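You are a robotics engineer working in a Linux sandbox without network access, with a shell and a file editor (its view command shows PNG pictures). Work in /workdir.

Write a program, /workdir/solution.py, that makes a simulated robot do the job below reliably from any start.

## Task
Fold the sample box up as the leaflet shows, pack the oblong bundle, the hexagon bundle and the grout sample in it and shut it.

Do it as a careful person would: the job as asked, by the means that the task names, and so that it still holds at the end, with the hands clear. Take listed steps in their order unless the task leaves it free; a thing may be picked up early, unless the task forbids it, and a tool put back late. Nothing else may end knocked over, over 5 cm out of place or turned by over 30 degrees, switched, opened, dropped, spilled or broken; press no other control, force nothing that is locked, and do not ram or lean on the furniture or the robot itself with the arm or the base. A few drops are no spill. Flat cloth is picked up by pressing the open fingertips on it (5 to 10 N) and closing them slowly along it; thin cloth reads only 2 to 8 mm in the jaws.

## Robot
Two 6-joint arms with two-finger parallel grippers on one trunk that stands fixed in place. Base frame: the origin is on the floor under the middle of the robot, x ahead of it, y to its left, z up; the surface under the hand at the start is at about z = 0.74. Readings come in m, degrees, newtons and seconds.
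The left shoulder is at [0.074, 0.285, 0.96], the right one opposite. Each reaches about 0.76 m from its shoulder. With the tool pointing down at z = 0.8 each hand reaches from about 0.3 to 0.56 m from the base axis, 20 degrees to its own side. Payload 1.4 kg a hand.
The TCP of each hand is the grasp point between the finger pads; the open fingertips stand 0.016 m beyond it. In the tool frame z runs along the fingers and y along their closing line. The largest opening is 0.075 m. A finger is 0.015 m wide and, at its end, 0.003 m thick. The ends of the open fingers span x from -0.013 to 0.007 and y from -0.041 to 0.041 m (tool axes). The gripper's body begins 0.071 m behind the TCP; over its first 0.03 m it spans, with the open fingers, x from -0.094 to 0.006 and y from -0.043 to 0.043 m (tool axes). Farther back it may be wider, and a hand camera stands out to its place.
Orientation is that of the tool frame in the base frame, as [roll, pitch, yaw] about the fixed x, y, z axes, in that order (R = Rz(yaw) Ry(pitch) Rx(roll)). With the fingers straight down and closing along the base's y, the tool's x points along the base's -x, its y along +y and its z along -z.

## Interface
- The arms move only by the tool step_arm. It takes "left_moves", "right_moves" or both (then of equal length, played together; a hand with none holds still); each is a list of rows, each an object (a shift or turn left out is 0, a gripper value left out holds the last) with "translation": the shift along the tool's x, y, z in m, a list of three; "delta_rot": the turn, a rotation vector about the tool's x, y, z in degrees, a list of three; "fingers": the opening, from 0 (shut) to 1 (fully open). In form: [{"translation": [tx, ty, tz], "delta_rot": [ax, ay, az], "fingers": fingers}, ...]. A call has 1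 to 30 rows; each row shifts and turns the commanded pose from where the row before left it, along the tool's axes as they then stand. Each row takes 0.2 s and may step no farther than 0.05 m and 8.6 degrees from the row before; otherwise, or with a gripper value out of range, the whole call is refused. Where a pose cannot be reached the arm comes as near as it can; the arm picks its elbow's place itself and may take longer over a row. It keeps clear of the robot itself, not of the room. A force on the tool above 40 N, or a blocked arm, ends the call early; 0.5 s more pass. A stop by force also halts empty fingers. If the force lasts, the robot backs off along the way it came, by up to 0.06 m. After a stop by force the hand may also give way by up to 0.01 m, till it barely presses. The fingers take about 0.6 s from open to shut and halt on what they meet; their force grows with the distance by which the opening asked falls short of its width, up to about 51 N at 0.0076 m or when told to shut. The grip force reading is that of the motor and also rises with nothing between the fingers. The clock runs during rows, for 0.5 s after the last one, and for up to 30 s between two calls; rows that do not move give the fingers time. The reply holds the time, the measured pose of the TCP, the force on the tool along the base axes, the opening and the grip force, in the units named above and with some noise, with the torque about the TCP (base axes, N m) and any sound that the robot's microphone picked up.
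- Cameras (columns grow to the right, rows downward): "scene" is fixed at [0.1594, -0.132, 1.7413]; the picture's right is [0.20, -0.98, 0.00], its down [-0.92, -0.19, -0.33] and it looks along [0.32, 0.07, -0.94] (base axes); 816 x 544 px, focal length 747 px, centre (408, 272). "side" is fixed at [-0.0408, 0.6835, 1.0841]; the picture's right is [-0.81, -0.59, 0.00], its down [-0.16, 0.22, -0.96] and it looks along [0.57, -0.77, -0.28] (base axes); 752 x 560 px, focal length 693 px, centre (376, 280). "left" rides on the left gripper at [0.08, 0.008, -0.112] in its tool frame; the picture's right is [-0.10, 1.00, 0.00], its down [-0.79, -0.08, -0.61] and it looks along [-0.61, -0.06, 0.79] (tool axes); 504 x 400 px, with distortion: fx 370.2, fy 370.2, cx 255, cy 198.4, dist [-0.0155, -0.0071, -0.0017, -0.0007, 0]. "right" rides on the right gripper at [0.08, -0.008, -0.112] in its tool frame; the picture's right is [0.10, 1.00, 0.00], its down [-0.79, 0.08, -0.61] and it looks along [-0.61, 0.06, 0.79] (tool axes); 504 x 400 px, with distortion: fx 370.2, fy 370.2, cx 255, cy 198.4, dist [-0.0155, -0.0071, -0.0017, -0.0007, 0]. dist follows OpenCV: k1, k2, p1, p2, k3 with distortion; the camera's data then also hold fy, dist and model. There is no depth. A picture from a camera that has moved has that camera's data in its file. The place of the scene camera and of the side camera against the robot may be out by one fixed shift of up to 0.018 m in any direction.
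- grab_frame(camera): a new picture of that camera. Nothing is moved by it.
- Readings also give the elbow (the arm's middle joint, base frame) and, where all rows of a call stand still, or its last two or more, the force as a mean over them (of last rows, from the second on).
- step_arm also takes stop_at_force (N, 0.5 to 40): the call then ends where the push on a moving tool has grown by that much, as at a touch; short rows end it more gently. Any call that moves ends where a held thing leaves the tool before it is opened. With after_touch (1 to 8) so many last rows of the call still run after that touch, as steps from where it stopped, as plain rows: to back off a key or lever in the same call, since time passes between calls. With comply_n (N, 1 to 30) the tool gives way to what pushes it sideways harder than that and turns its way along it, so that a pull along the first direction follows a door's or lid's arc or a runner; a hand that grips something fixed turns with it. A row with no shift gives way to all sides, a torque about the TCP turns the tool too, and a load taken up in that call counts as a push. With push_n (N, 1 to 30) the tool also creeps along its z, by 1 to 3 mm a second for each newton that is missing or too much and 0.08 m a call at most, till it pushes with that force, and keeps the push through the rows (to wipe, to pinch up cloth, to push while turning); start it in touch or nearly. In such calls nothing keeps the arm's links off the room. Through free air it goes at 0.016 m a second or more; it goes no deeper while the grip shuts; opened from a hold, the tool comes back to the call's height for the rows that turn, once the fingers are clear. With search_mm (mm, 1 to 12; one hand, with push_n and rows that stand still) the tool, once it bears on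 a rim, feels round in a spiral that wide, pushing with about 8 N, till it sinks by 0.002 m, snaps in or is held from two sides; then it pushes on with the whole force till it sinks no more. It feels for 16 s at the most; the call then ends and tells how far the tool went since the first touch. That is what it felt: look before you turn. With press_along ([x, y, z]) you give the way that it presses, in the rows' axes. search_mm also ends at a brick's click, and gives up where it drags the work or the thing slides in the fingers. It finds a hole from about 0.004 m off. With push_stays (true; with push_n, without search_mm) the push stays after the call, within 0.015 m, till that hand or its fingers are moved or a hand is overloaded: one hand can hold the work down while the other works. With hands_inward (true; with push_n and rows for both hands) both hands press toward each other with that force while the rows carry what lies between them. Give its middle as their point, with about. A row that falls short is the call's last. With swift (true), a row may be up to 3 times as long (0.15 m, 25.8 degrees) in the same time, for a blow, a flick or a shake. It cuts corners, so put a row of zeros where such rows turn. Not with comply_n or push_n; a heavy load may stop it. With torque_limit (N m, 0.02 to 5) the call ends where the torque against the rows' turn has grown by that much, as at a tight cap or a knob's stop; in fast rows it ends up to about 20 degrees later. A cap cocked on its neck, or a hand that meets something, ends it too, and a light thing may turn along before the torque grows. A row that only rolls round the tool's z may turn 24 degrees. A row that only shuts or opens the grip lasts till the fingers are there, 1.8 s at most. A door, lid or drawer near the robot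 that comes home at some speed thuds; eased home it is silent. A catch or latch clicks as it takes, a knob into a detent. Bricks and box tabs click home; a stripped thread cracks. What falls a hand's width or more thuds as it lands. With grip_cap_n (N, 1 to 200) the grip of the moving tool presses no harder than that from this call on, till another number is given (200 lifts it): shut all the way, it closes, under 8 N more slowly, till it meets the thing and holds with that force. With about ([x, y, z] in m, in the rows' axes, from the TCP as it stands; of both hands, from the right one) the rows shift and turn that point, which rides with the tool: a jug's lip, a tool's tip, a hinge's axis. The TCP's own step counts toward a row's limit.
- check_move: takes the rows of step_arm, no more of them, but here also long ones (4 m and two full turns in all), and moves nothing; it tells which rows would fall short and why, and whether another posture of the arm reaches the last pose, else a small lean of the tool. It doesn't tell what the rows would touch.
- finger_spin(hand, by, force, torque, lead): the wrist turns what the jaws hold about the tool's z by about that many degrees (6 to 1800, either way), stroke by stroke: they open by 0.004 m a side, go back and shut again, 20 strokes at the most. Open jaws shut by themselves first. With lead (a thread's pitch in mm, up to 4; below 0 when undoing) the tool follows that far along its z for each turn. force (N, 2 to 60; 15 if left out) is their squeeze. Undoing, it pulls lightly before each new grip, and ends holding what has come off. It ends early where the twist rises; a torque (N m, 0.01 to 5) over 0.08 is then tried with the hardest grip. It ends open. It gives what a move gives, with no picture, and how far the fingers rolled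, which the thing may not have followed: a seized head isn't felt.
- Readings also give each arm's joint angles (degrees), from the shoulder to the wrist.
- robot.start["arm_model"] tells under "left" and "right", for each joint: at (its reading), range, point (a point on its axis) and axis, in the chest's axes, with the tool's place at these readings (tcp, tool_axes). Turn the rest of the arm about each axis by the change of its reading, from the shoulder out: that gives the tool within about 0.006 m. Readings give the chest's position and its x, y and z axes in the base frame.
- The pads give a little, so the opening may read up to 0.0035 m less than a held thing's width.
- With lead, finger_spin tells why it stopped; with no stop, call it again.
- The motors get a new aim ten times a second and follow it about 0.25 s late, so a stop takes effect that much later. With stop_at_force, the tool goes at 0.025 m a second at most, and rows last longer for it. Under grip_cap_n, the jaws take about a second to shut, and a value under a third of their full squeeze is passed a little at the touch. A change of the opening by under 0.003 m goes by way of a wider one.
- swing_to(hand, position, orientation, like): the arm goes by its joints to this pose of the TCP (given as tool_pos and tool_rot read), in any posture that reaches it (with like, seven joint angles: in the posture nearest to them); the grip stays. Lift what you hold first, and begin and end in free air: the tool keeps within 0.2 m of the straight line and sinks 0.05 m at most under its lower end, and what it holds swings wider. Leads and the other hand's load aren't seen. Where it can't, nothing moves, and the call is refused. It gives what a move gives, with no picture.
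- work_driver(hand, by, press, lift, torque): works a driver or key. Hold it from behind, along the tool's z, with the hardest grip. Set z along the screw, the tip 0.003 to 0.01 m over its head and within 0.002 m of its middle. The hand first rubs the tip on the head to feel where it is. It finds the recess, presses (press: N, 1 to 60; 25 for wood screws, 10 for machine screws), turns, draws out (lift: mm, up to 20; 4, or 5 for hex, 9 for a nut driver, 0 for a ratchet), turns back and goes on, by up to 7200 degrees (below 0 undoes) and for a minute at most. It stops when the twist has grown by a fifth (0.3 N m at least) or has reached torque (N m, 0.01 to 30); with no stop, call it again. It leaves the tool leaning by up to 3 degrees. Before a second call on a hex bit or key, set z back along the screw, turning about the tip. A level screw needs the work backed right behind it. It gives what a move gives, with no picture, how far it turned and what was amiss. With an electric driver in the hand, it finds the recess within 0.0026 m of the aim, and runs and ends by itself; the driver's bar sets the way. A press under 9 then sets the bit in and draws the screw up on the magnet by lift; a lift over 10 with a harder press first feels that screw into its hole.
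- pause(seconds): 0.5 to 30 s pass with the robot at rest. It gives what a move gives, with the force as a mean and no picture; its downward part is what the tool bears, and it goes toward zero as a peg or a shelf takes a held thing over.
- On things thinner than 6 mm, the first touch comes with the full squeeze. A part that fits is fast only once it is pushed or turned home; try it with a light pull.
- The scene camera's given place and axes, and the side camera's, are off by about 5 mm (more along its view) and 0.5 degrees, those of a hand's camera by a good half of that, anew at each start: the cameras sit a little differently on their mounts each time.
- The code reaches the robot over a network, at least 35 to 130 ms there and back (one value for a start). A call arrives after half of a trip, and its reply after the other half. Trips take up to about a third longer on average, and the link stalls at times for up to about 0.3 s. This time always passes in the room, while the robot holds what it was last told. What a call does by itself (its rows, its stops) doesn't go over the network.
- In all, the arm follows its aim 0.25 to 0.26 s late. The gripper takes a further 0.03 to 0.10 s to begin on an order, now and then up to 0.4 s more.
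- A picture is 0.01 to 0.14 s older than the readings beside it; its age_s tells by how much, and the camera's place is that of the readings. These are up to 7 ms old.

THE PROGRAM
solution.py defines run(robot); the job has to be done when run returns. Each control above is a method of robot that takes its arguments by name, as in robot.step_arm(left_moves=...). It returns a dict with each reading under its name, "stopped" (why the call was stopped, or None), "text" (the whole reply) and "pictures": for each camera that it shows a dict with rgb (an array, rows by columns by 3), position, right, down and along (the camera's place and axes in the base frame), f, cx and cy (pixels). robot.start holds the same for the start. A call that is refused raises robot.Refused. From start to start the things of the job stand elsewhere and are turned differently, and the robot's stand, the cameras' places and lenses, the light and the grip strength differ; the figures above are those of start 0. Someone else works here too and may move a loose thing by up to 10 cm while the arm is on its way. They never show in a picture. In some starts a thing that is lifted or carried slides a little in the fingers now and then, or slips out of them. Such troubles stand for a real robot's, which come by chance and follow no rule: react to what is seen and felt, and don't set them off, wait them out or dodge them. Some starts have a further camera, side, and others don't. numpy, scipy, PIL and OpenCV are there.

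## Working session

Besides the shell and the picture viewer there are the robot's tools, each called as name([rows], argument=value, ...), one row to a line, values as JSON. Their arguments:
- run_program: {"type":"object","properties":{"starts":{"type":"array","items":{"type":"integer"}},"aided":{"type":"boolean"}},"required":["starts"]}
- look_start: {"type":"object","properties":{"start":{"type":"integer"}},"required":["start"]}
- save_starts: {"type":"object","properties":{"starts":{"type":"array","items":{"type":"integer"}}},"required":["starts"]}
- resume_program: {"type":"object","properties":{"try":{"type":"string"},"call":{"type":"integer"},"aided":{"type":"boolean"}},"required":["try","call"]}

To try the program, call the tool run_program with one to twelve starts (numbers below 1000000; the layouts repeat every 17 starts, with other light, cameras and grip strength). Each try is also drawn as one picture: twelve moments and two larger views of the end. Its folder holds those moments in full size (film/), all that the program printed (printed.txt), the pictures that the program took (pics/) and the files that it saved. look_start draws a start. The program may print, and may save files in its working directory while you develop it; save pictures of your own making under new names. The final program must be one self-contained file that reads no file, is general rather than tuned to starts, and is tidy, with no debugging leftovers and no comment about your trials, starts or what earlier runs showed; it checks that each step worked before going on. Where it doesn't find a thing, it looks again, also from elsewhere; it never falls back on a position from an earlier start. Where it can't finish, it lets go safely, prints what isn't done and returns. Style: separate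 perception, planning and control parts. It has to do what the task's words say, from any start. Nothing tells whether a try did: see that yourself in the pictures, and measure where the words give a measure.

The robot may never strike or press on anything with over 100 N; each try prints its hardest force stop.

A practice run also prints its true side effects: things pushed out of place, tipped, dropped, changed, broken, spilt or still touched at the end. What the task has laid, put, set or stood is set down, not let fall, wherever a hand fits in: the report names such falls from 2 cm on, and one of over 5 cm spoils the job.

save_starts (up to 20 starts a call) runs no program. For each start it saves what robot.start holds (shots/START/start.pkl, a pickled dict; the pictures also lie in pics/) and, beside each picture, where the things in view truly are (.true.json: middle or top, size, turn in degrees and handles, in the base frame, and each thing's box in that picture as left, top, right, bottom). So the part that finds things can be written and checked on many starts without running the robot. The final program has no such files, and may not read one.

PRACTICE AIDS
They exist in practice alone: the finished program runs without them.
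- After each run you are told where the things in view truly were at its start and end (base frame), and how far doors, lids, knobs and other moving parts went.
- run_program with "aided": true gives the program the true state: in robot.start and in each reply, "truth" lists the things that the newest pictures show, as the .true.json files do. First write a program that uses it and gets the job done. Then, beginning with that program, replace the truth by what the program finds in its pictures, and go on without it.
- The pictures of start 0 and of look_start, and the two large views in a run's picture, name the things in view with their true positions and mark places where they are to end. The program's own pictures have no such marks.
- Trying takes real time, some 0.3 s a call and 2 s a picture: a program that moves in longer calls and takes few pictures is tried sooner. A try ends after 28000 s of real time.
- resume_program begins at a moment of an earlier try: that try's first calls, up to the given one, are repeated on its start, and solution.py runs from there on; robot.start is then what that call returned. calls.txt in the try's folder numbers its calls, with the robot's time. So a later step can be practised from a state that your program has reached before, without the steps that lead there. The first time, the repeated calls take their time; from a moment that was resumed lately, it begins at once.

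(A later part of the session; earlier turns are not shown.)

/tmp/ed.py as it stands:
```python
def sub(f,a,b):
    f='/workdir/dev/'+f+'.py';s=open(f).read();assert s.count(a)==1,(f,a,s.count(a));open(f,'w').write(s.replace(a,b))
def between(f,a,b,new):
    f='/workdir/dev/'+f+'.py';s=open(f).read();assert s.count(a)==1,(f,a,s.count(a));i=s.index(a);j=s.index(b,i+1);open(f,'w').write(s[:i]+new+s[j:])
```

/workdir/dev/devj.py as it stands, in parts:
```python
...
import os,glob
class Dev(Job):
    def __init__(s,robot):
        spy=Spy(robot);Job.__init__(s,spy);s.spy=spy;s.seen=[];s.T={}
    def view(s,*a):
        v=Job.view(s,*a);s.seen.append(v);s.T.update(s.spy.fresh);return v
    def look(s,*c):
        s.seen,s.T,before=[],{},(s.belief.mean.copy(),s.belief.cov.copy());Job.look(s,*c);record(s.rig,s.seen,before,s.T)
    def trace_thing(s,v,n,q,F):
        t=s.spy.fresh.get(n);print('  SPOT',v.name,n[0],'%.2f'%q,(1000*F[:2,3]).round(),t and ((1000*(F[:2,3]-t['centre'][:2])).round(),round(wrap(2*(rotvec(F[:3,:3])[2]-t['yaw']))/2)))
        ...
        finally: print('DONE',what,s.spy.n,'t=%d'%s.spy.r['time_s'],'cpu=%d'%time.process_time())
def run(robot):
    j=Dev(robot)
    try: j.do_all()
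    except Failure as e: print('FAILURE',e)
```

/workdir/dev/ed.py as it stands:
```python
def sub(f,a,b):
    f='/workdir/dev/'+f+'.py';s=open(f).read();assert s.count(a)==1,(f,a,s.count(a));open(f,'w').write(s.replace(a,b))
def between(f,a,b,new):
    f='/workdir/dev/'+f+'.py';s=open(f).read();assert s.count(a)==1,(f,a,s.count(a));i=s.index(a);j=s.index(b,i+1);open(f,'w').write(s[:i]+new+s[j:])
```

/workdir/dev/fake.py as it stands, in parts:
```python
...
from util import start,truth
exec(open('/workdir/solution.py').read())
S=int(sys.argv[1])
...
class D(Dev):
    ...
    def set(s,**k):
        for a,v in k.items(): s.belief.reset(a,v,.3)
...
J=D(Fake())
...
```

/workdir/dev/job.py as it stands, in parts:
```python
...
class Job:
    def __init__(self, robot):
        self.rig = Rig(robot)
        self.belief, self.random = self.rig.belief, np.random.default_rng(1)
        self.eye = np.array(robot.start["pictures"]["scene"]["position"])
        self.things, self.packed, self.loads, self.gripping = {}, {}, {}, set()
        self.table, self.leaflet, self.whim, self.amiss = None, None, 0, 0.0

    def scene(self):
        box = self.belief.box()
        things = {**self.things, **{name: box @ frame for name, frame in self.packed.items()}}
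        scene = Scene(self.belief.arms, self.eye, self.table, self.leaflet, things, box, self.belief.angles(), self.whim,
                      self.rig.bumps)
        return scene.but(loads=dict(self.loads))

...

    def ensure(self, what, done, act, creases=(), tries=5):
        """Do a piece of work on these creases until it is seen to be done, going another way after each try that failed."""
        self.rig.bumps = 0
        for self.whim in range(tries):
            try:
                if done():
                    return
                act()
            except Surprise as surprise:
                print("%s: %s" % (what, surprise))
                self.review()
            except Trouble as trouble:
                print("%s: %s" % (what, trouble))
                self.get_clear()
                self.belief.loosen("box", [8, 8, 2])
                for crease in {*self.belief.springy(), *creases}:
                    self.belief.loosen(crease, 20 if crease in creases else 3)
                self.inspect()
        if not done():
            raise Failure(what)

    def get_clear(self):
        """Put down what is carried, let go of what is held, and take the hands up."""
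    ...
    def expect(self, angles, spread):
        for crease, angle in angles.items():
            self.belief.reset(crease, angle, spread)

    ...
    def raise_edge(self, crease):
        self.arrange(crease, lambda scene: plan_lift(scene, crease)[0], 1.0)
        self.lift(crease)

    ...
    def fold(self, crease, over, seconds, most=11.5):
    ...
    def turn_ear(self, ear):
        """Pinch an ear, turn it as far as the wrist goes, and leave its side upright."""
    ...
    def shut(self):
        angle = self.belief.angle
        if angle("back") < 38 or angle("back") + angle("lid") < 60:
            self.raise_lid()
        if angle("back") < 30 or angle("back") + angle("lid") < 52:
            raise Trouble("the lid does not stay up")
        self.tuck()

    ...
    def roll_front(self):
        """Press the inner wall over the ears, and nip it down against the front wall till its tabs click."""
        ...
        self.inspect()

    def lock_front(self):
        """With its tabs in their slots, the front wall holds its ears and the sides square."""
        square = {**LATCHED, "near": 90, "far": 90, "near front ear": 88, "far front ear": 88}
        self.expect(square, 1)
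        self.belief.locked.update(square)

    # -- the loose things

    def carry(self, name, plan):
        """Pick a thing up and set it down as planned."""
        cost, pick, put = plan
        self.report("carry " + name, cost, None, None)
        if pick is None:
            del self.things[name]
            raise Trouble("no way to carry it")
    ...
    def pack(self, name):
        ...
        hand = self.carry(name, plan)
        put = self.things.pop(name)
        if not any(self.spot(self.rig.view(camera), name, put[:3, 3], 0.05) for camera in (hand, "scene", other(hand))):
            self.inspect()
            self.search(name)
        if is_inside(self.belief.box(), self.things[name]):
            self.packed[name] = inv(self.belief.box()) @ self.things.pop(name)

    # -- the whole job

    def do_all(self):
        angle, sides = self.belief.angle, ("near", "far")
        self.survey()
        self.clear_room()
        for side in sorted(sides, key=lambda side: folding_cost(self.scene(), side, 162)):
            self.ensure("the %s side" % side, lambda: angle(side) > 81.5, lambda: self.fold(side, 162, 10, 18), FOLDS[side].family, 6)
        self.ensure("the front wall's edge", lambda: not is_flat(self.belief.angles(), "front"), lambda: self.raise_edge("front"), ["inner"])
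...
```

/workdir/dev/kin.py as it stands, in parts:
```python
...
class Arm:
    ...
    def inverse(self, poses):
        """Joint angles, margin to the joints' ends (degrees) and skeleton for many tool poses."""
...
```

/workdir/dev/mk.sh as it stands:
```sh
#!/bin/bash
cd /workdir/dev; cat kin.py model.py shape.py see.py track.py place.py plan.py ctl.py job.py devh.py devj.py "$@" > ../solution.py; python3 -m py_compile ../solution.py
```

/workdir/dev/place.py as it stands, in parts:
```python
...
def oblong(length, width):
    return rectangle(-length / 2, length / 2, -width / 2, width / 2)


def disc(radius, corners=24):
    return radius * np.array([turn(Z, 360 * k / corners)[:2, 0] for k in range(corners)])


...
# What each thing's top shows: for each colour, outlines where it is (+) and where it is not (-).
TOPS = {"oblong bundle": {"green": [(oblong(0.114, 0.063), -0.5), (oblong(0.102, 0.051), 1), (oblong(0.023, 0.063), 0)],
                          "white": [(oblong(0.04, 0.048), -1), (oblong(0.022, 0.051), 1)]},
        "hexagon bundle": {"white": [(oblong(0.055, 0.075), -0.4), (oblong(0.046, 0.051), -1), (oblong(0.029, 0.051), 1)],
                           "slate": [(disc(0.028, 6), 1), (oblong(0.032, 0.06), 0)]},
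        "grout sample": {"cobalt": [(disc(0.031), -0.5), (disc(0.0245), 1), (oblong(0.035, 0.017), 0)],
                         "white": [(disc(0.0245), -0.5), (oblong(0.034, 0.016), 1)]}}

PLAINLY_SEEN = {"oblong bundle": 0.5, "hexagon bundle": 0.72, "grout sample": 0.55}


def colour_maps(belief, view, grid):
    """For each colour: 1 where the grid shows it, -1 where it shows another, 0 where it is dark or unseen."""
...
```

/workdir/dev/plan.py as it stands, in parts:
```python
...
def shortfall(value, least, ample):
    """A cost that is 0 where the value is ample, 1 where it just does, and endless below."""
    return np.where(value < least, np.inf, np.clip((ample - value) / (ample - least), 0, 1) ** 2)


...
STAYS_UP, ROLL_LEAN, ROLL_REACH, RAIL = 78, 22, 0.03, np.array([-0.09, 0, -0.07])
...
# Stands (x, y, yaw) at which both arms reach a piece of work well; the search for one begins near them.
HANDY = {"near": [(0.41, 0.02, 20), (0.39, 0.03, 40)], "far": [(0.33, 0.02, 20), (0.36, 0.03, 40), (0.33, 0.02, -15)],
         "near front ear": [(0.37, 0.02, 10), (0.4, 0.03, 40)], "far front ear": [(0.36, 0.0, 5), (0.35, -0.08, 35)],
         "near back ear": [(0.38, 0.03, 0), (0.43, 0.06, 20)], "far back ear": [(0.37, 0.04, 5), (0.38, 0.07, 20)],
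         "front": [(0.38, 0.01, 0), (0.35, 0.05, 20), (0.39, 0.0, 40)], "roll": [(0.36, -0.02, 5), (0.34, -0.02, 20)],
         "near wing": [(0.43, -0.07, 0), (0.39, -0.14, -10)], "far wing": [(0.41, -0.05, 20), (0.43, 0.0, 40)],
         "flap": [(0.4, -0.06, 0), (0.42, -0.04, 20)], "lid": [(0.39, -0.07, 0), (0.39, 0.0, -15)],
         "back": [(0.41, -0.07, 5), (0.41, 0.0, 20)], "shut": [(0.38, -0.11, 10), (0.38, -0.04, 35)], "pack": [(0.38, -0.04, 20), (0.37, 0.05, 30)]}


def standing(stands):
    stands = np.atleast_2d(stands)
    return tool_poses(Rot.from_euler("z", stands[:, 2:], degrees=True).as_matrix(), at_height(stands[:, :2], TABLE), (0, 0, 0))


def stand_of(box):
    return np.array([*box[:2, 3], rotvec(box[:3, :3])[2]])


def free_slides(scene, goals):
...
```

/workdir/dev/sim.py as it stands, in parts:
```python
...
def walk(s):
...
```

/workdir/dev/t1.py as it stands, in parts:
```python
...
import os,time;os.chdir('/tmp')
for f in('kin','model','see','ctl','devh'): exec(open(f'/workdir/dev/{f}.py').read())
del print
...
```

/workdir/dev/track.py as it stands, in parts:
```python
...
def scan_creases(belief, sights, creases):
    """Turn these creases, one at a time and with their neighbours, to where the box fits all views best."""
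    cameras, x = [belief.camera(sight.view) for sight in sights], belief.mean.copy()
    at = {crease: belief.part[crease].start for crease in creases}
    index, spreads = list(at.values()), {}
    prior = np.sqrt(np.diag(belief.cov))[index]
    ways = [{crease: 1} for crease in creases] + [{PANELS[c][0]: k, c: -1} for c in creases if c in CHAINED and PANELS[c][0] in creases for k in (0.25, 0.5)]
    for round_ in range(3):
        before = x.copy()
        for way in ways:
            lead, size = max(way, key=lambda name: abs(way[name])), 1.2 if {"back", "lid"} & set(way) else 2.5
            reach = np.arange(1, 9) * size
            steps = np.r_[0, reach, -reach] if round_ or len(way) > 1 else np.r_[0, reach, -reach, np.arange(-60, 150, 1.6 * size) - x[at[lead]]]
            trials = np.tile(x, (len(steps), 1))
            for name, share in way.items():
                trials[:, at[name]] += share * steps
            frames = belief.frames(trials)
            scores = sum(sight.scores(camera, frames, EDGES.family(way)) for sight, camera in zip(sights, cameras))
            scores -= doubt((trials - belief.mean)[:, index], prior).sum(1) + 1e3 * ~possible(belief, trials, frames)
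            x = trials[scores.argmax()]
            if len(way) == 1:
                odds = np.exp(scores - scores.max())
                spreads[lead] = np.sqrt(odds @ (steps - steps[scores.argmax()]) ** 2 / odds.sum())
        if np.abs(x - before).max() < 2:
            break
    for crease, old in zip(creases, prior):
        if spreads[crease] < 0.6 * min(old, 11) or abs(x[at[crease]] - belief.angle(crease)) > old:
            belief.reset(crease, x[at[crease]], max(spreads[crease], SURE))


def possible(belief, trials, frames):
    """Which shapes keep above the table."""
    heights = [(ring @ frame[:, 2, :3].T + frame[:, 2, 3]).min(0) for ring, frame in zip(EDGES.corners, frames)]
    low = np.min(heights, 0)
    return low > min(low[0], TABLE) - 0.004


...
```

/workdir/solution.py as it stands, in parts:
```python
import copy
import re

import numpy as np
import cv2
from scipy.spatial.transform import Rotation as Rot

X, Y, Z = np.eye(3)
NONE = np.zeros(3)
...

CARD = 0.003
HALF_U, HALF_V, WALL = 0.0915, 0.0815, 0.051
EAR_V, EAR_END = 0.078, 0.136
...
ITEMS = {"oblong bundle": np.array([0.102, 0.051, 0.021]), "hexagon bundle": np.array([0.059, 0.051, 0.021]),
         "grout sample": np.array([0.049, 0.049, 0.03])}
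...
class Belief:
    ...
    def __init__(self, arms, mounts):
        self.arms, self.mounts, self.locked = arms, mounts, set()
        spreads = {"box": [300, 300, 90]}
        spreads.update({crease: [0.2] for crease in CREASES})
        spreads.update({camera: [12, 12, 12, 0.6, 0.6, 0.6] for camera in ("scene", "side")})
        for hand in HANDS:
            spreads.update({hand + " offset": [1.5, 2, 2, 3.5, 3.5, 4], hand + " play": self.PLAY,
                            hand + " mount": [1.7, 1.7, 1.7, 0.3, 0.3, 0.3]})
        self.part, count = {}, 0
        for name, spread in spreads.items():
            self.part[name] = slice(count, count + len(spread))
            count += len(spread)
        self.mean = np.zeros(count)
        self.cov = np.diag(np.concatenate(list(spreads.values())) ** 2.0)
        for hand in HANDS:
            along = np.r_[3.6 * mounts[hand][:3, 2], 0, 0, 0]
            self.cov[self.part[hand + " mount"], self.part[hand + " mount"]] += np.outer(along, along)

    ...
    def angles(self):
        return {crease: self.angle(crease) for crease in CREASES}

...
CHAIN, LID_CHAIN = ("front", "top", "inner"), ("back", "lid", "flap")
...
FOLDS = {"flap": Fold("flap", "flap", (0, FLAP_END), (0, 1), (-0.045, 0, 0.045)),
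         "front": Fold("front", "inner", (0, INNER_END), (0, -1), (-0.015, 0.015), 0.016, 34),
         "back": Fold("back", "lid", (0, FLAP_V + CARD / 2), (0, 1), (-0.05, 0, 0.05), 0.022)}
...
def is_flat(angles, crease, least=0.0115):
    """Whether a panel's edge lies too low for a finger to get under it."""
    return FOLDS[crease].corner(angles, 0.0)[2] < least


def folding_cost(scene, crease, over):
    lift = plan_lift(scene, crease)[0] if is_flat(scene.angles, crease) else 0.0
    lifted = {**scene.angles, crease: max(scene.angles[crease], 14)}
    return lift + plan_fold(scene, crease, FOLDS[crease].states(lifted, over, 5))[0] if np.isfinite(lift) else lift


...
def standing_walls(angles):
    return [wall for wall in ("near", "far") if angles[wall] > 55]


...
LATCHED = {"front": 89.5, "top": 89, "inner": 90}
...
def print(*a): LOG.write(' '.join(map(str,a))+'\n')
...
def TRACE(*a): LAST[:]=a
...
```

```bash
cd /workdir; cat > /tmp/e3.py <<'EOF'
exec(open('/workdir/dev/ed.py').read())
s=open('/workdir/dev/job.py').read()
i=s.index('    # -- the whole job')
s=s[:i]+'''    # -- the whole job, in the leaflet's order

    def fold_sides(self):
        for side in sorted(SIDES, key=lambda side: folding_cost(self.scene(), side, 162)):
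            self.ensure("the %s side" % side, self.bent(side, 81.5), lambda: self.fold(side, 162, 10, 18), FOLDS[side].family, 6)

    def turn_ears(self):
        """Turn the four ears in, and see to them once more, for one may be knocked while the next is turned."""
        self.ensure("the front wall's edge", lambda: not is_flat(self.belief.angles(), "front"), lambda: self.raise_edge("front"), ["inner"])
        for ear in 2 * [side + end for end in (" front ear", " back ear") for side in SIDES]:
            self.ensure("the " + ear, self.bent(ear, 76), lambda: self.turn_ear(ear), [ear])

    def fold_front(self):
        """Roll the front wall over its ears; with its tabs in their slots it holds the ears and the sides square."""
        self.ensure("the front wall", self.bent("front", 24), lambda: self.fold("front", 72, 0), CHAIN)
        self.ensure("the inner wall", lambda: self.rig.clicks and self.belief.angle("front") > STAYS_UP, self.roll_front, CHAIN)
        square = {**LATCHED, "near": 90, "far": 90, "near front ear": 88, "far front ear": 88}
        self.expect(square, 1)
        self.belief.locked.update(square)

    def fold_lid(self):
        angle = self.belief.angle
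        for wing in ("far wing", "near wing"):
            self.ensure("the " + wing, self.bent(wing, 88), lambda: self.fold(wing, 162, 8, 14), [wing])
        self.ensure("the flap", self.bent("flap", 46), lambda: self.fold("flap", 112, 5, 16), ["flap"])
        self.ensure("lifting the lid", lambda: angle("back") + 0.7 * angle("lid") > 11, self.lift_lid, LID_CHAIN)
        self.ensure("the back wall", self.bent("back", 28), self.fold_back, LID_CHAIN)

    def pack_all(self):
        for name in ITEMS:
            self.ensure("packing the " + name, lambda: name in self.packed, lambda: self.pack(name), tries=6)

    def shut_lid(self):
        angle = self.belief.angle
        self.ensure("shutting the lid", lambda: angle("back") + angle("lid") > 166 and self.amiss < 2, self.shut, LID_CHAIN)

    def stages(self):
        return {"finding the blank": self.survey, "making room": self.clear_room, "folding the sides": self.fold_sides,
                "turning the ears": self.turn_ears, "folding the front wall": self.fold_front,
                "folding the lid": self.fold_lid, "packing": self.pack_all, "shutting the box": self.shut_lid}


def run(robot):
    """Fold the sample box up, pack the three samples in it and shut it."""
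    job = Job(robot)
    undone = job.stages()
    try:
        for name, stage in job.stages().items():
            stage()
            del undone[name]
    except (Failure, robot.Refused) as failure:
        job.get_clear()
        print("Gave up on %s. Not done: %s." % (failure, ", ".join(undone)))
    else:
        print("The box is folded, packed and shut.")
'''
open('/workdir/dev/job.py','w').write(s)
sub('job','''    def ensure(self, what,''','''    def bent(self, crease, least):
        return lambda: self.belief.angle(crease) > least

    def ensure(self, what,''')
sub('model','''CARD = 0.003
''','''CARD, SIDES = 0.003, ("near", "far")
''')
sub('plan','for wall in ("near", "far") if angles[wall] > 55','for wall in SIDES if angles[wall] > 55')
sub('see','''        spreads.update({camera: [12, 12, 12, 0.6, 0.6, 0.6] for camera in ("scene", "side")})
''','''        spreads["scene"] = [12, 12, 12, 0.6, 0.6, 0.6]
''')
sub('kin','''import copy
import re

import numpy as np
import cv2
from scipy.spatial.transform import Rotation as Rot

''','''"""Folds a mailer box up from its flat blank, packs three samples in it and shuts it.

Perception keeps one estimate of the box's place, its creases and the errors of arms and cameras.
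Planning chooses, for each piece of work, where the box is to stand and how each hand is held.
Control turns true poses and forces into commands for the soft joints.
The job goes through the leaflet's steps, and repeats each until it is seen to be done.
"""
import copy
import re

import cv2
import numpy as np
from scipy.spatial.transform import Rotation as Rot


# ----------------------------------------------------------------------------- geometry and the arms

''')
s=open('/workdir/dev/devj.py').read()
s=s[:s.index('def run(robot):')]+'Job=type("Job",(),{}) and Job\n_Job=Job\n'
s=s.replace('Job=type("Job",(),{}) and Job\n_Job=Job\n','Job=Dev\n').replace('class Dev(Job):','Base=Job\nclass Dev(Base):').replace('Job.','Base.')
open('/workdir/dev/devj.py','w').write(s)
EOF
python3 /tmp/e3.py
cat > dev/build.py <<'EOF'
# builds the final, self-contained solution.py: drops the dev hooks and wraps long lines
import ast,io,re,sys,tokenize,functools
LIMIT=120
src=''.join(open(f'/workdir/dev/{f}.py').read() for f in 'kin model shape see track place plan ctl job'.split())
src=re.sub(r'(?m)^ *(self\.(report|check|trace|trace_thing)\(|TRACE\().*\n','',src)
src=re.sub(r'(?m)^# -{20,} (.*)$',lambda m:'# '+'-'*(LIMIT-4-len(m[1]))+' '+m[1],src)
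# locals that are set and never read become _
tree=ast.parse(src);L=src.split('\n');edits=[]
def funcs(n):
    for c in ast.iter_child_nodes(n):
        if isinstance(c,ast.FunctionDef): yield c
        elif isinstance(c,ast.ClassDef): yield from funcs(c)
for f in funcs(tree):
    names=[n for n in ast.walk(f) if isinstance(n,ast.Name)]
    read={n.id for n in names if not isinstance(n.ctx,ast.Store)}|{n.target.id for n in ast.walk(f) if isinstance(n,ast.AugAssign) and isinstance(n.target,ast.Name)}
    edits+=[(n.lineno,n.col_offset,n.end_col_offset,f.name,n.id) for n in names if n.id not in read and n.id!='_']
    for a in f.args.args:
        if a.arg not in read and a.arg!='self': print('unused argument',f.name,a.arg)
for l,a,b,f,n in sorted(edits,reverse=True): L[l-1]=L[l-1][:a]+'_'+L[l-1][b:]
if '-v' in sys.argv: print('blanked',[(f,n) for *_,f,n in edits])
src='\n'.join(L);want=ast.dump(ast.parse(src))
def wrap(text):
    """best breaks for one logical line (joined); None if there are none"""
    ind=len(text)-len(text.lstrip());toks=[]
    try:
        for t in tokenize.generate_tokens(io.StringIO(text.lstrip()+'\n').readline):
            if t.string.strip(): toks.append((t.string,t.start[1]+ind,t.end[1]+ind))
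    except tokenize.TokenError: pass
    stack,cands,close=[],[],{}
    for i,(s,a,b) in enumerate(toks):
        if stack and i:
            p=toks[i-1];spaced=a>p[2]
            price=0 if p[0]==',' else 0 if s=='for' else 1.5 if s in('if','else') else 1 if p[0] in('and','or') else 2 if spaced and p[0] in '+-|&' else 4 if spaced and p[0] in('*','@','/','%','<','>') else None
            if price is not None and s not in ')]}': cands.append((a,stack[-1],price+2.2*len(stack)))
        if s in '([{': stack.append(b)
        elif s in ')]}': close[stack.pop()]=a
    cands=[(a,o,p+12*max(0,1-(close[o]-o)/45)) for a,o,p in cands]
    @functools.lru_cache(None)
    def best(lines):
        start,col=lines[-1]
        if col+len(text)-start<=LIMIT: return (0.0 if len(text)-start>14 else 3,lines)
        if len(lines)>3: return (1e9,None)
        out=(1e9,None)
        for a,o,p in cands:
            if a>start and col+len(text[start:a].rstrip())<=LIMIT:
                s0,c0=[l for l in lines if l[0]<o][-1];c=c0+o-s0
                if c<col+a-start-6:
                    q,r=best(lines+((a,c),));q+=p+6+(LIMIT-col-a+start)/40+max(c-60,0)/8
                    if q<out[0]: out=(q,r)
        return out
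    lines=best(((0,0),))[1]
    return lines and [' '*c+text[a:b].rstrip() for (a,c),b in zip(lines,[l[0] for l in lines[1:]]+[None])]
spans,first=[],None
for t in tokenize.generate_tokens(io.StringIO(src).readline):
    if t.type==tokenize.NEWLINE: spans.append((first,t.end[0]));first=None
    elif first is None and t.type not in(tokenize.NL,tokenize.COMMENT,tokenize.INDENT,tokenize.DEDENT): first=t.start[0]
for a,b in spans[::-1]:
    part=L[a-1:b]
    if max(map(len,part))>LIMIT:
        if part[0].lstrip().startswith('"""'):
            import textwrap
            pad=part[0][:part[0].index('"""')];L[a-1:b]=textwrap.wrap(' '.join(l.strip() for l in part),LIMIT,initial_indent=pad,subsequent_indent=pad);continue
        new=wrap(' '.join([part[0].rstrip('\\ ')]+[l.strip() for l in part[1:]]))
        if new: L[a-1:b]=new
out='\n'.join(L)
nodoc=lambda d:re.sub(r'(\\n| )+',' ',d)
assert nodoc(ast.dump(ast.parse(out)))==nodoc(want)
for i,l in enumerate(L):
    if len(l)>LIMIT: print('LONG',i+1,l.strip()[:100])
words=re.findall(r'\w+',out)
for n in ast.walk(ast.parse(out)):
    name=n.name if isinstance(n,(ast.FunctionDef,ast.ClassDef)) else n.attr if isinstance(n,ast.Attribute) and isinstance(n.ctx,ast.Store) else n.id if isinstance(n,ast.Name) and n.id.isupper() else None
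    if name and words.count(name)<2 and name not in('run','__init__'): print('unused',name)
open('/workdir/solution.py' if '-w' in sys.argv else '/tmp/final.py','w').write(out);print(len(L),'lines')
EOF
python3 dev/build.py -v; cat dev/fk.sh; cat dev/fake.py | cut -c1-220
```

```text
unused argument possible belief
unused argument possible trials
blanked [('follow_box', 'seen'), ('options', 'skeleton'), ('lift', 'cost'), ('fold', 'cost'), ('turn_ear', 'cost'), ('lift_lid', 'cost'), ('raise_lid', 'cost'), ('tuck', 'cost'), ('slide', 'cost'), ('roll_front', 'cost'), ('carry', 'cost')]
LONG 987 "hexagon bundle": {"white": [(oblong(0.055, 0.075), -0.4), (oblong(0.046, 0.051), -1), (oblong(0.029
LONG 1689 "back": [(0.41, -0.07, 5), (0.41, 0.0, 20)], "shut": [(0.38, -0.11, 10), (0.38, -0.04, 35)], "pack":
unused lock_front
2923 lines
#!/bin/bash
cd /workdir/dev; export OMP_NUM_THREADS=1; for s in "$@"; do python3 fake.py $s 2>&1 | tail -3 & done; wait
for s in "$@"; do grep -v "LOOK\|CHECK\|SPOT\|DONE\|survey" /tmp/dry$s/log.txt | sed 's/ [lr] c=.*//; s/ - | -//; s/PLAN [0-9]* //; s/ bundle//; s/ sample//; s/ 150 lead [0-9]*//' | cut -c1-60 | tr '\n' ';'; echo; tail -1 /tmp/dry$s/log.txt; done
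# dry run of solution.py with an ideal robot (no contacts, no pictures): finds crashes
import sys,os;D_="/tmp/dry"+sys.argv[1];os.makedirs(D_,exist_ok=True);os.chdir(D_);sys.path.insert(0,'/workdir/dev')
from util import start,truth
exec(open('/workdir/solution.py').read())
S=int(sys.argv[1])
class Fake:
    class Refused(Exception):pass
    def __init__(s):
        s.start=start(S);s.r={k:v for k,v in s.start.items() if k!='pictures'};s.r.update(text='time_s: 0',stopped=None,pictures={})
        s.T={h:pose(Rot.from_euler('xyz',s.r[h+'_tool_rot'],degrees=True).as_matrix(),s.r[h+'_tool_pos']) for h in HANDS}
    def step_arm(s,**kw):
        for h in HANDS:
            for r in kw.get(h+'_moves',[]):
                assert np.linalg.norm(r['translation'])<=.05 and np.linalg.norm(r['delta_rot'])<=8.6
                s.T[h]=s.T[h]@pose(Rot.from_rotvec(r['delta_rot'],degrees=True).as_matrix(),r['translation']);s.r[h+'_width']=max(r['fingers']*OPEN,s.min)
            H=J.rig.hands[h];T=H.arm.forward(H.aimed)
            s.r[h+'_tool_pos']=T[:3,3];s.r[h+'_tool_rot']=Rot.from_matrix(T[:3,:3]).as_euler('xyz',degrees=True)
        s.r['time_s']+=.5+.2*len(kw.get('left_moves') or kw.get('right_moves'));return s.r
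    min=0.002
    def check_move(s,**kw): return dict(text='time_s: 0')
    def pause(s,seconds): s.r['time_s']+=seconds;return s.r
    def grab_frame(s,camera): return dict(text='time_s: 0',pictures=s.start['pictures'])
class D(Dev):
    def look(s,*c):
        for k in s.belief.unsure(2): s.set(**{k:s.belief.angle(k)})
        if s.lifting and len(c)==2 and s.spy.n>s.lifting[1]+8: s.set(**({s.lifting[0]:16} if s.lifting[0]!='front' else dict(top=6,inner=15)))
    lifting=None
    def check(s,t):pass
    def trace(s,*a):pass
    def spot(s,v,n,*a):
        if n not in s.things and len(a)==2: s.things[n]=pose(s.belief.box()[:3,:3]@turn(Z,90),a[0])
        if n not in s.things: t=truth(S)[n];s.things[n]=pose(turn(Z,t['yaw']),t['centre'])
        return True
    def feel_thing(s,*a):pass
    def set_down(s,h): print("SETDOWN");s.loads.pop(h)
    def carry(s,n,plan):
        if plan[1] is None:
            sc=s.scene();pickle.dump((sc.table,sc.leaflet,sc.things,sc.box,sc.angles),open('sc.pkl','wb'));raise Failure('carry')
        return Dev.carry(s,n,plan)
    def set(s,**k):
        for a,v in k.items(): s.belief.reset(a,v,.3)
    def lift(s,c): s.lifting=(c,s.spy.n);Dev.lift(s,c);s.lifting=None
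    def fold(s,c,o,*a): Dev.fold(s,c,o,*a);s.set(**{c:{'near':87,'far':87,'front':33,'back':48,'flap':60}.get(c,100)})
    def turn_ear(s,c): Dev.turn_ear(s,c);s.set(**{c:85})
    def roll_front(s): Dev.roll_front(s);s.set(front=90,top=81,inner=98)
    def lift_lid(s): Dev.lift_lid(s);s.set(back=16,lid=2)
    def shut(s): Dev.shut(s);s.set(back=90,lid=90)
J=D(Fake())
try: J.do_all()
except Failure as e: print('FAILURE',e)
```

```bash
cd /workdir; cat > /tmp/e4.py <<'EOF'
exec(open('/workdir/dev/ed.py').read())
between('job','    def lock_front(self):','    # -- the loose things','')
s=open('/workdir/dev/track.py').read().replace('possible(belief, trials, frames)','possible(frames)');open('/workdir/dev/track.py','w').write(s)
between('plan','HANDY = {','''

def standing(stands)''','''HANDY = {
    "near": [(0.41, 0.02, 20), (0.39, 0.03, 40)],
    "far": [(0.33, 0.02, 20), (0.36, 0.03, 40), (0.33, 0.02, -15)],
    "near front ear": [(0.37, 0.02, 10), (0.4, 0.03, 40)],
    "far front ear": [(0.36, 0.0, 5), (0.35, -0.08, 35)],
    "near back ear": [(0.38, 0.03, 0), (0.43, 0.06, 20)],
    "far back ear": [(0.37, 0.04, 5), (0.38, 0.07, 20)],
    "front": [(0.38, 0.01, 0), (0.35, 0.05, 20), (0.39, 0.0, 40)],
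    "roll": [(0.36, -0.02, 5), (0.34, -0.02, 20)],
    "near wing": [(0.43, -0.07, 0), (0.39, -0.14, -10)],
    "far wing": [(0.41, -0.05, 20), (0.43, 0.0, 40)],
    "flap": [(0.4, -0.06, 0), (0.42, -0.04, 20)],
    "lid": [(0.39, -0.07, 0), (0.39, 0.0, -15)],
    "back": [(0.41, -0.07, 5), (0.41, 0.0, 20)],
    "pack": [(0.38, -0.04, 20), (0.37, 0.05, 30)],
    "shut": [(0.38, -0.11, 10), (0.38, -0.04, 35)],
}
''')
between('place','TOPS = {','''
PLAINLY_SEEN''','''TOPS = {
    "oblong bundle": {
        "green": [(oblong(0.114, 0.063), -0.5), (oblong(0.102, 0.051), 1), (oblong(0.023, 0.063), 0)],
        "white": [(oblong(0.04, 0.048), -1), (oblong(0.022, 0.051), 1)]},
    "hexagon bundle": {
        "white": [(oblong(0.055, 0.075), -0.4), (oblong(0.046, 0.051), -1), (oblong(0.029, 0.051), 1)],
        "slate": [(disc(0.028, 6), 1), (oblong(0.032, 0.06), 0)]},
    "grout sample": {
        "cobalt": [(disc(0.031), -0.5), (disc(0.0245), 1), (oblong(0.035, 0.017), 0)],
        "white": [(disc(0.0245), -0.5), (oblong(0.034, 0.016), 1)]},
}''')
sub('plan','''    return shortfall(-np.maximum(way / 0.125, angle / 23), -1, -0.6) + shortfall(room, 0.005, 0.02 + scene.wary) + \\
        shortfall(arm.inverse(command)[1], 1, 6)''','''    lead = shortfall(-np.maximum(way / 0.125, angle / 23), -1, -0.6)
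    return lead + shortfall(room, 0.005, 0.02 + scene.wary) + shortfall(arm.inverse(command)[1], 1, 6)''')
sub('fake','''Dev.roll_front(s);s.set(''','''Dev.roll_front(s);s.rolls=getattr(s,'rolls',0)+1;s.rig.clicks=2*(s.rolls>1);s.set(''')
sub('fake','try: J.do_all()','try: [f() for f in J.stages().values()]')
EOF
python3 /tmp/e4.py; python3 dev/build.py; dev/mk.sh; time dev/fk.sh 10 5; sed -n '1180,1260p' /tmp/final.py
```

```text
2931 lines
carry oblong 0.56;carry hexagon 0.89;carry grout 1.61;slide [29.  2. 10.] 1 -0.14;lift far 27 0.71;far 1.72;slide [41.  2. 20.] 1 0.02;lift near 27 0.05;near 1.20;lift front 27 0.13;near front ear 0.95;slide [37. -1. 10.] 1 0.00;far front ear 1.42;slide [37.  2.  0.] 1 0.00;near back ear 1.54;far back ear 0.87;front 0.52;roll 0.65;roll 1.94;slide [43. -1. 40.] 1 0.00;lift far wing 27 0.13;far wing 1.77;slide [43. -7.  0.] 1 0.00;lift near wing 27 0.06;near wing 1.79;lift flap 27 0.05;flap 0.66;lid lift 0.75;back 0.67;carry oblong 1.46;carry hexagon 0.97;carry grout 0.12;raise 0.22;tuck 1.37;
DONE shutting the lid 674 t=1023 cpu=36
carry hexagon 1.92;carry grout 2.21;carry oblong 4.43;lift near 27 0.06;near 0.62;lift far 27 0.07;far 1.57;slide [35.  5. 20.] 1 0.00;lift front 27 0.11;near front ear 1.24;slide [37.  2. 10.] 1 0.00;far front ear 1.42;near back ear 2.85;far back ear 1.52;front 0.47;slide [33.  8. 10.] 1 0.04;roll 1.94;roll 3.07;slide [43. -1. 40.] 1 0.04;lift far wing 27 0.13;far wing 1.60;slide [47. -7.  0.] 1 0.00;lift near wing 27 0.32;near wing 1.59;lift flap 27 0.05;flap 1.78;lid lift 0.77;back 0.66;carry oblong 1.12;carry oblong 1.21;carry hexagon 1.00;slide [39. -1. 20.] 1 0.03;carry hexagon 0.29;carry grout 0.50;raise 0.18;tuck 1.12;
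DONE shutting the lid 709 t=1104 cpu=41
    for hand in hands:
        index = np.flatnonzero(np.isfinite(cost))
        tools = scene.box @ keys[index]
        joints, margin, _ = scene.arms[hand].inverse(tools)
        joints, shape = joints.reshape(*tools.shape[:2], 6), tools.shape[:2]
        total = cost[index] + shortfall(margin.reshape(shape).min(1, initial=90), 5, 22)
        total[np.abs(np.diff(joints, axis=1)).max((1, 2), initial=0) > 100] = np.inf
        able = np.isfinite(total)
        if presses and able.any():
            total[able] += np.max([strain_cost(scene, hand, tools[able, k], press) for k, press in presses], 0)
        marks = np.concatenate([tools[:, 1, :3, 3] + tools[:, 1, :3, :3] @ p
                                for p in ([0.08, 0, -0.11], [-0.04, 0, -0.17])], 1)
        best = unlike(total, marks, tried, 0.03)
        if not len(best):
            continue
        balls, fingers, rest = [], [], []
        for k, (width, angles, touched) in enumerate(checks):
            balls.append(scene.balls(hand, tools[best, k], width))
            for values, value in zip((fingers, rest), scene.room(hand, balls[-1], angles, touched)):
                values.append(value)
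        total = total[best] + shortfall(np.min(fingers, 0), 0.002, 0.012) + shortfall(np.min(rest, 0), 0.005, 0.025)
        found += [Option(hand, total[i], keys[index[best[i]]], np.concatenate([b[i] for b in balls]),
                         made_of[index[best[i]]]) for i in unlike(total, marks[best], count, 0.05)]
    return sorted(found, key=lambda option: option.cost)


def unlike(cost, marks, count, apart):
    cost, chosen = cost.copy(), []
    while len(chosen) < count and np.isfinite(cost).any():
        chosen.append(int(cost.argmin()))
        cost[((marks - marks[chosen[-1]]) ** 2).sum(1) < apart ** 2] = np.inf
    return np.array(chosen, int)


def best_alone(found):
    return min(((option.cost, option) for option in found), key=lambda plan: plan[0], default=(np.inf, None))


def best_pair(scene, workers, holders, extra):
    """The worker and the holder that keep clear of each other at the least cost and that the robot allows, with that
    cost."""
    for refusals in range(7):
        best, care = (np.inf, None, None), refusals + 50 * scene.wary
        for worker in workers:
            others = [(h, worker.cost + h.cost + extra(worker, h)) for h in holders if h.hand != worker.hand]
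            for first in range(0, len(others), 20):
                batch = [(holder, cost) for holder, cost in others[first:first + 20] if cost < best[0]]
                if batch:
                    room = ball_gaps(np.array([holder.balls[::2] for holder, _ in batch]), worker.balls[::2])
                    for (holder, cost), penalty in zip(batch, (2 + care) * shortfall(room, 0.022, 0.07 + 0.01 * care)):
                        best = min(best, (cost + penalty, worker, holder), key=lambda pair: pair[0])
        if best[1] is None or scene.allows(*best[1:]):
            return best
        for option in best[1:]:
            option.cost += 0.5
    return np.inf, None, None


# ----------------------------------------------------------------------------------------------------- planning: folds

HOVER, JAWS = 0.085, 0.03
DRAG_PRESS, HOLD_PRESS, ROLL_PRESS, NIP_PRESS = 14.0, 18.0, 26.0, 27.0
_up = np.arange(0, 60, 1.5)
_thick = 2.3 + 0.16 * _up + 0.21 * np.maximum(_up - 28, 0)
SHUT_FINGERS = np.vstack([np.column_stack([x, side * y, -_up]) for side in (-1, 1)
                          for x, y in ((6.3 + 0.04 * _up, _thick), (-6 - 0.78 * _up, 2.3 + 0.06 * _up))]) / 1000
LEANS = orientations((0, 8, 16, 24, 32, 40))
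HOLDS = orientations((0, 12, 24, 36, 45), 12)


def tilt_of(axes):
    return np.degrees(np.arccos(np.clip(-axes[..., 2, 2], -1, 1)))


def leading(axes, way, up):
    """The point of the shut fingers, so far above their lowest, that lies farthest along this way."""
    points = np.einsum("nij,mj->nmi", axes, SHUT_FINGERS)
    height = points[..., 2] - points[..., 2].min(1, keepdims=True)
    pick = np.where(np.abs(height - up) < 0.0016, points @ way, -1).argmax(1)
    return points[np.arange(len(axes)), pick]

real	0m42.354s
user	1m16.468s
sys	0m1.221s
```

```bash
cd /workdir; python3 dev/build.py -w; mkdir -p bak/047; cp dev/{kin,model,shape,see,track,place,plan,ctl,job,devh,devj}.py solution.py bak/047/; grep -n "report\|self.check\|trace\|TRACE\|open(\|truth" solution.py
```

```text
2931 lines
```

run_program(starts=[102,103,104,105,106,107,108,109,110,111,112,113])

```text
start 102: the program ran to its end; ended at 1137 s after 946 calls; force stops 0; side effects: none; picture: runs/047_start102/film.png
truly, at the start (base frame, m): sample box middle [0.415, -0.011, 0.741], turned 27.0 degrees; oblong bundle middle [0.444, -0.365, 0.75], turned -12.0 degrees; sample box inside top [0.415, -0.009, 0.743], turned 27.0 degrees; hexagon bundle middle [0.358, -0.232, 0.75], turned 76.0 degrees; grout sample middle [0.57, -0.247, 0.755], turned -47.0 degrees; sample box left back ear middle [0.263, 0.033, 0.741], turned to 0.0 degrees (shut 90.0, open 0.0); sample box left side middle [0.311, -0.063, 0.741], turned to 0.0 degrees (shut 90.0, open 0.0); sample box back wall middle [0.368, 0.085, 0.741], turned to -0.0 degrees (shut 90.0, open 0.0); sample box left lid wing middle [0.225, 0.132, 0.741], turned to 0.0 degrees (shut 90.0, open 0.0); sample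 box left front ear middle [0.359, -0.159, 0.741], turned to -0.0 degrees (shut 90.0, open 0.0); sample box lid middle [0.322, 0.177, 0.741], turned to -0.0 degrees (shut 90.0, open 0.0); sample box front wall middle [0.463, -0.107, 0.741], turned to -0.0 degrees (shut 90.0, open 0.0); sample box right back ear middle [0.472, 0.137, 0.741], turned to 0.0 degrees (shut 90.0, open 0.0); sample box wall top middle [0.476, -0.132, 0.741], turned to -0.0 degrees (shut 90.0, open 0.0); sample box right side middle [0.52, 0.042, 0.741], turned to 0.0 degrees (shut 90.0, open 0.0); sample box inner wall middle [0.489, -0.158, 0.741], turned to -0.0 degrees (shut 90.0, open 0.0)
truly, at the end (base frame, m): sample box middle [0.431, -0.091, 0.741], turned -3.0 degrees; oblong bundle middle [0.466, -0.079, 0.753], turned 87.0 degrees; sample box inside top [0.431, -0.089, 0.743], turned -3.0 degrees; hexagon bundle middle [0.396, -0.048, 0.753], turned 78.0 degrees; grout sample middle [0.392, -0.113, 0.758], turned 45.0 degrees; sample box wall top middle [0.427, -0.169, 0.793], turned to 86.6 degrees (shut 90.0, open 0.0); sample box lid middle [0.431, -0.084, 0.79], turned to 93.3 degrees (shut 90.0, open 0.0); sample box inner wall middle [0.427, -0.165, 0.768], turned to 92.6 degrees (shut 90.0, open 0.0); sample box lid flap middle [0.427, -0.161, 0.767], turned to 86.6 degrees (shut 90.0, open 0.0); sample box front wall middle [0.427, -0.172, 0.767], turned to 89.4 degrees (shut 90.0, open 0.0); sample box left front ear middle [0.365, -0.166, 0.767], turned to 89.6 degrees (shut 90.0, open 0.0); sample box right front ear middle [0.489, -0.172, 0.767], turned to 89.6 degrees (shut 90.0, open 0.0); sample box left lid wing middle [0.348, -0.083, 0.771], turned to 102.2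 degrees (shut 90.0, open 0.0); sample box left side middle [0.339, -0.086, 0.767], turned to 90.0 degrees (shut 90.0, open 0.0); sample box left back ear middle [0.371, -0.009, 0.767], turned to 89.5 degrees (shut 90.0, open 0.0); sample box right lid wing middle [0.516, -0.091, 0.771], turned to 94.2 degrees (shut 90.0, open 0.0)
truly, parts that move: sample box left back ear turns from 90 (shut) to 0 (open) degrees: 0 at the start, -27.9 to 149.4 on the way, 89.5 at the end; sample box left side turns from 90 (shut) to 0 (open) degrees: 0 at the start, 0 to 146.6 on the way, 90 at the end; sample box back wall turns from 90 (shut) to 0 (open) degrees: -0 at the start, -0.2 to 90.5 on the way, 88.2 at the end; sample box left lid wing turns from 90 (shut) to 0 (open) degrees: 0 at the start, 0 to 172 on the way, 102.2 at the end; sample box left front ear turns from 90 (shut) to 0 (open) degrees: -0 at the start, -27.9 to 150.2 on the way, 89.6 at the end; sample box lid turns from 90 (shut) to 0 (open) degrees: -0 at the start, -0.5 to 93.3 on the way, 93.3 at the end; sample box front wall turns from 90 (shut) to 0 (open) degrees: -0 at the start, -0.8 to 90.5 on the way, 89.4 at the end; sample box right back ear turns from 90 (shut) to 0 (open) degrees: 0 at the start, -19.2 to 149.3 on the way, 89.5 at the end
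The box is folded, packed and shut.

start 103: the program ran to its end; ended at 1164 s after 926 calls; force stops 0; side effects: none; picture: runs/047_start103/film.png
truly, at the start (base frame, m): sample box middle [0.468, 0.131, 0.741], turned -18.0 degrees; oblong bundle middle [0.649, -0.332, 0.75], turned 0.0 degrees; sample box inside top [0.469, 0.133, 0.743], turned -18.0 degrees; hexagon bundle middle [0.409, -0.141, 0.75], turned 158.0 degrees; grout sample middle [0.619, -0.149, 0.755], turned 9.0 degrees; sample box inner wall middle [0.418, -0.025, 0.741], turned to -0.0 degrees (shut 90.0, open 0.0); sample box left front ear middle [0.324, 0.064, 0.741], turned to -0.0 degrees (shut 90.0, open 0.0); sample box wall top middle [0.427, 0.002, 0.741], turned to -0.0 degrees (shut 90.0, open 0.0); sample box front wall middle [0.436, 0.029, 0.741], turned to -0.0 degrees (shut 90.0, open 0.0); sample box left side middle [0.357, 0.167, 0.741], turned to 0.0 degrees (shut 90.0, open 0.0); sample box right front ear middle [0.547, -0.007, 0.741], turned to -0.0 degrees (shut 90.0, open 0.0); sample box left back ear middle [0.389, 0.269, 0.741], turned to 0.0 degrees (shut 90.0, open 0.0); sample box back wall middle [0.501, 0.234, 0.741], turned to -0.0 degrees (shut 90.0, open 0.0); sample box right side middle [0.58, 0.096, 0.741], turned to 0.0 degrees (shut 90.0, open 0.0); sample box left lid wing middle [0.431, 0.366, 0.741], turned to 0.0 degrees (shut 90.0, open 0.0)
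truly, at the end (base frame, m): sample box middle [0.435, -0.072, 0.741], turned 1.0 degrees; oblong bundle middle [0.469, -0.061, 0.753], turned 91.0 degrees; sample box inside top [0.435, -0.07, 0.743], turned 1.0 degrees; grout sample middle [0.399, -0.097, 0.758], turned -141.0 degrees; sample box wall top middle [0.436, -0.151, 0.793], turned to 87.2 degrees (shut 90.0, open 0.0); sample box lid middle [0.435, -0.065, 0.79], turned to 93.8 degrees (shut 90.0, open 0.0); sample box inner wall middle [0.436, -0.147, 0.768], turned to 92.0 degrees (shut 90.0, open 0.0); sample box lid flap middle [0.436, -0.142, 0.767], turned to 85.9 degrees (shut 90.0, open 0.0); sample box front wall middle [0.436, -0.154, 0.767], turned to 89.4 degrees (shut 90.0, open 0.0); sample box left front ear middle [0.374, -0.151, 0.767], turned to 89.6 degrees (shut 90.0, open 0.0); sample box right front ear middle [0.498, -0.15, 0.767], turned to 89.6 degrees (shut 90.0, open 0.0); sample box left lid wing middle [0.352, -0.069, 0.771], turned to 101.4 degrees (shut 90.0, open 0.0); sample box left side middle [0.344, -0.073, 0.767], turned to 90.4 degrees (shut 90.0, open 0.0); sample box right lid wing middle [0.519, -0.067, 0.771], turned to 97.7 degrees (shut 90.0, open 0.0); sample box right side middle [0.526, -0.071, 0.767], turned to 90.3 degrees (shut 90.0, open 0.0); sample box back wall middle [0.434, 0.011, 0.767], turned to 87.7 degrees (shut 90.0, open 0.0)
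truly, parts that move: sample box inner wall turns from 90 (shut) to 0 (open) degrees: -0 at the start, -0 to 139 on the way, 92 at the end; sample box left front ear turns from 90 (shut) to 0 (open) degrees: -0 at the start, -73.6 to 150.7 on the way, 89.6 at the end; sample box wall top turns from 90 (shut) to 0 (open) degrees: -0 at the start, -0.1 to 88.6 on the way, 87.2 at the end; sample box front wall turns from 90 (shut) to 0 (open) degrees: -0 at the start, -0.3 to 90.6 on the way, 89.4 at the end; sample box left side turns from 90 (shut) to 0 (open) degrees: 0 at the start, 0 to 159.4 on the way, 90.4 at the end; sample box right front ear turns from 90 (shut) to 0 (open) degrees: -0 at the start, -49.8 to 149.8 on the way, 89.6 at the end; sample box left back ear turns from 90 (shut) to 0 (open) degrees: 0 at the start, -73.5 to 149.4 on the way, 89.5 at the end; sample box back wall turns from 90 (shut) to 0 (open) degrees: -0 at the start, -0.5 to 90.5 on the way, 87.7 at the end
The box is folded, packed and shut.

start 104: the program ran to its end; ended at 1276 s after 1020 calls; force stops 1, the hardest at 40 N; side effects: none; picture: runs/047_start104/film.png
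truly, at the start (base frame, m): sample box middle [0.468, 0.097, 0.741], turned 4.0 degrees; oblong bundle middle [0.384, -0.218, 0.75], turned -109.0 degrees; sample box inside top [0.467, 0.099, 0.743], turned 4.0 degrees; hexagon bundle middle [0.684, -0.162, 0.75], turned 31.0 degrees; grout sample middle [0.3, -0.131, 0.755], turned 171.0 degrees; sample box left back ear middle [0.343, 0.196, 0.741], turned to 0.0 degrees (shut 90.0, open 0.0); sample box left side middle [0.351, 0.089, 0.741], turned to 0.0 degrees (shut 90.0, open 0.0); sample box left front ear middle [0.359, -0.018, 0.741], turned to -0.0 degrees (shut 90.0, open 0.0); sample box back wall middle [0.46, 0.204, 0.741], turned to -0.0 degrees (shut 90.0, open 0.0); sample box left lid wing middle [0.346, 0.302, 0.741], turned to 0.0 degrees (shut 90.0, open 0.0); sample box inner wall middle [0.479, -0.067, 0.741], turned to -0.0 degrees (shut 90.0, open 0.0); sample box wall top middle [0.477, -0.038, 0.741], turned to -0.0 degrees (shut 90.0, open 0.0); sample box lid middle [0.453, 0.306, 0.741], turned to 0.0 degrees (shut 90.0, open 0.0); sample box front wall middle [0.475, -0.01, 0.741], turned to -0.0 degrees (shut 90.0, open 0.0); sample box right back ear middle [0.577, 0.212, 0.741], turned to 0.0 degrees (shut 90.0, open 0.0); sample box right side middle [0.584, 0.106, 0.741], turned to 0.0 degrees (shut 90.0, open 0.0)
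truly, at the end (base frame, m): sample box middle [0.39, -0.119, 0.741], turned 8.0 degrees; oblong bundle middle [0.426, -0.099, 0.753], turned -83.0 degrees; sample box inside top [0.39, -0.117, 0.743], turned 8.0 degrees; hexagon bundle middle [0.347, -0.084, 0.753], turned 64.0 degrees; grout sample middle [0.359, -0.144, 0.758], turned 171.0 degrees; sample box wall top middle [0.4, -0.197, 0.793], turned to 90.2 degrees (shut 90.0, open 0.0); sample box lid middle [0.389, -0.112, 0.794], turned to 91.5 degrees (shut 90.0, open 0.0); sample box lid flap middle [0.399, -0.189, 0.774], turned to 88.0 degrees (shut 90.0, open 0.0); sample box inner wall middle [0.4, -0.193, 0.767], turned to 89.0 degrees (shut 90.0, open 0.0); sample box front wall middle [0.401, -0.2, 0.767], turned to 89.4 degrees (shut 90.0, open 0.0); sample box left front ear middle [0.338, -0.205, 0.767], turned to 89.6 degrees (shut 90.0, open 0.0); sample box right front ear middle [0.462, -0.188, 0.767], turned to 89.6 degrees (shut 90.0, open 0.0); sample box left lid wing middle [0.307, -0.126, 0.775], turned to 103.0 degrees (shut 90.0, open 0.0); sample box right lid wing middle [0.473, -0.104, 0.774], turned to 97.5 degrees (shut 90.0, open 0.0); sample box left side middle [0.299, -0.131, 0.767], turned to 89.4 degrees (shut 90.0, open 0.0); sample box right side middle [0.481, -0.107, 0.767], turned to 89.4 degrees (shut 90.0, open 0.0)
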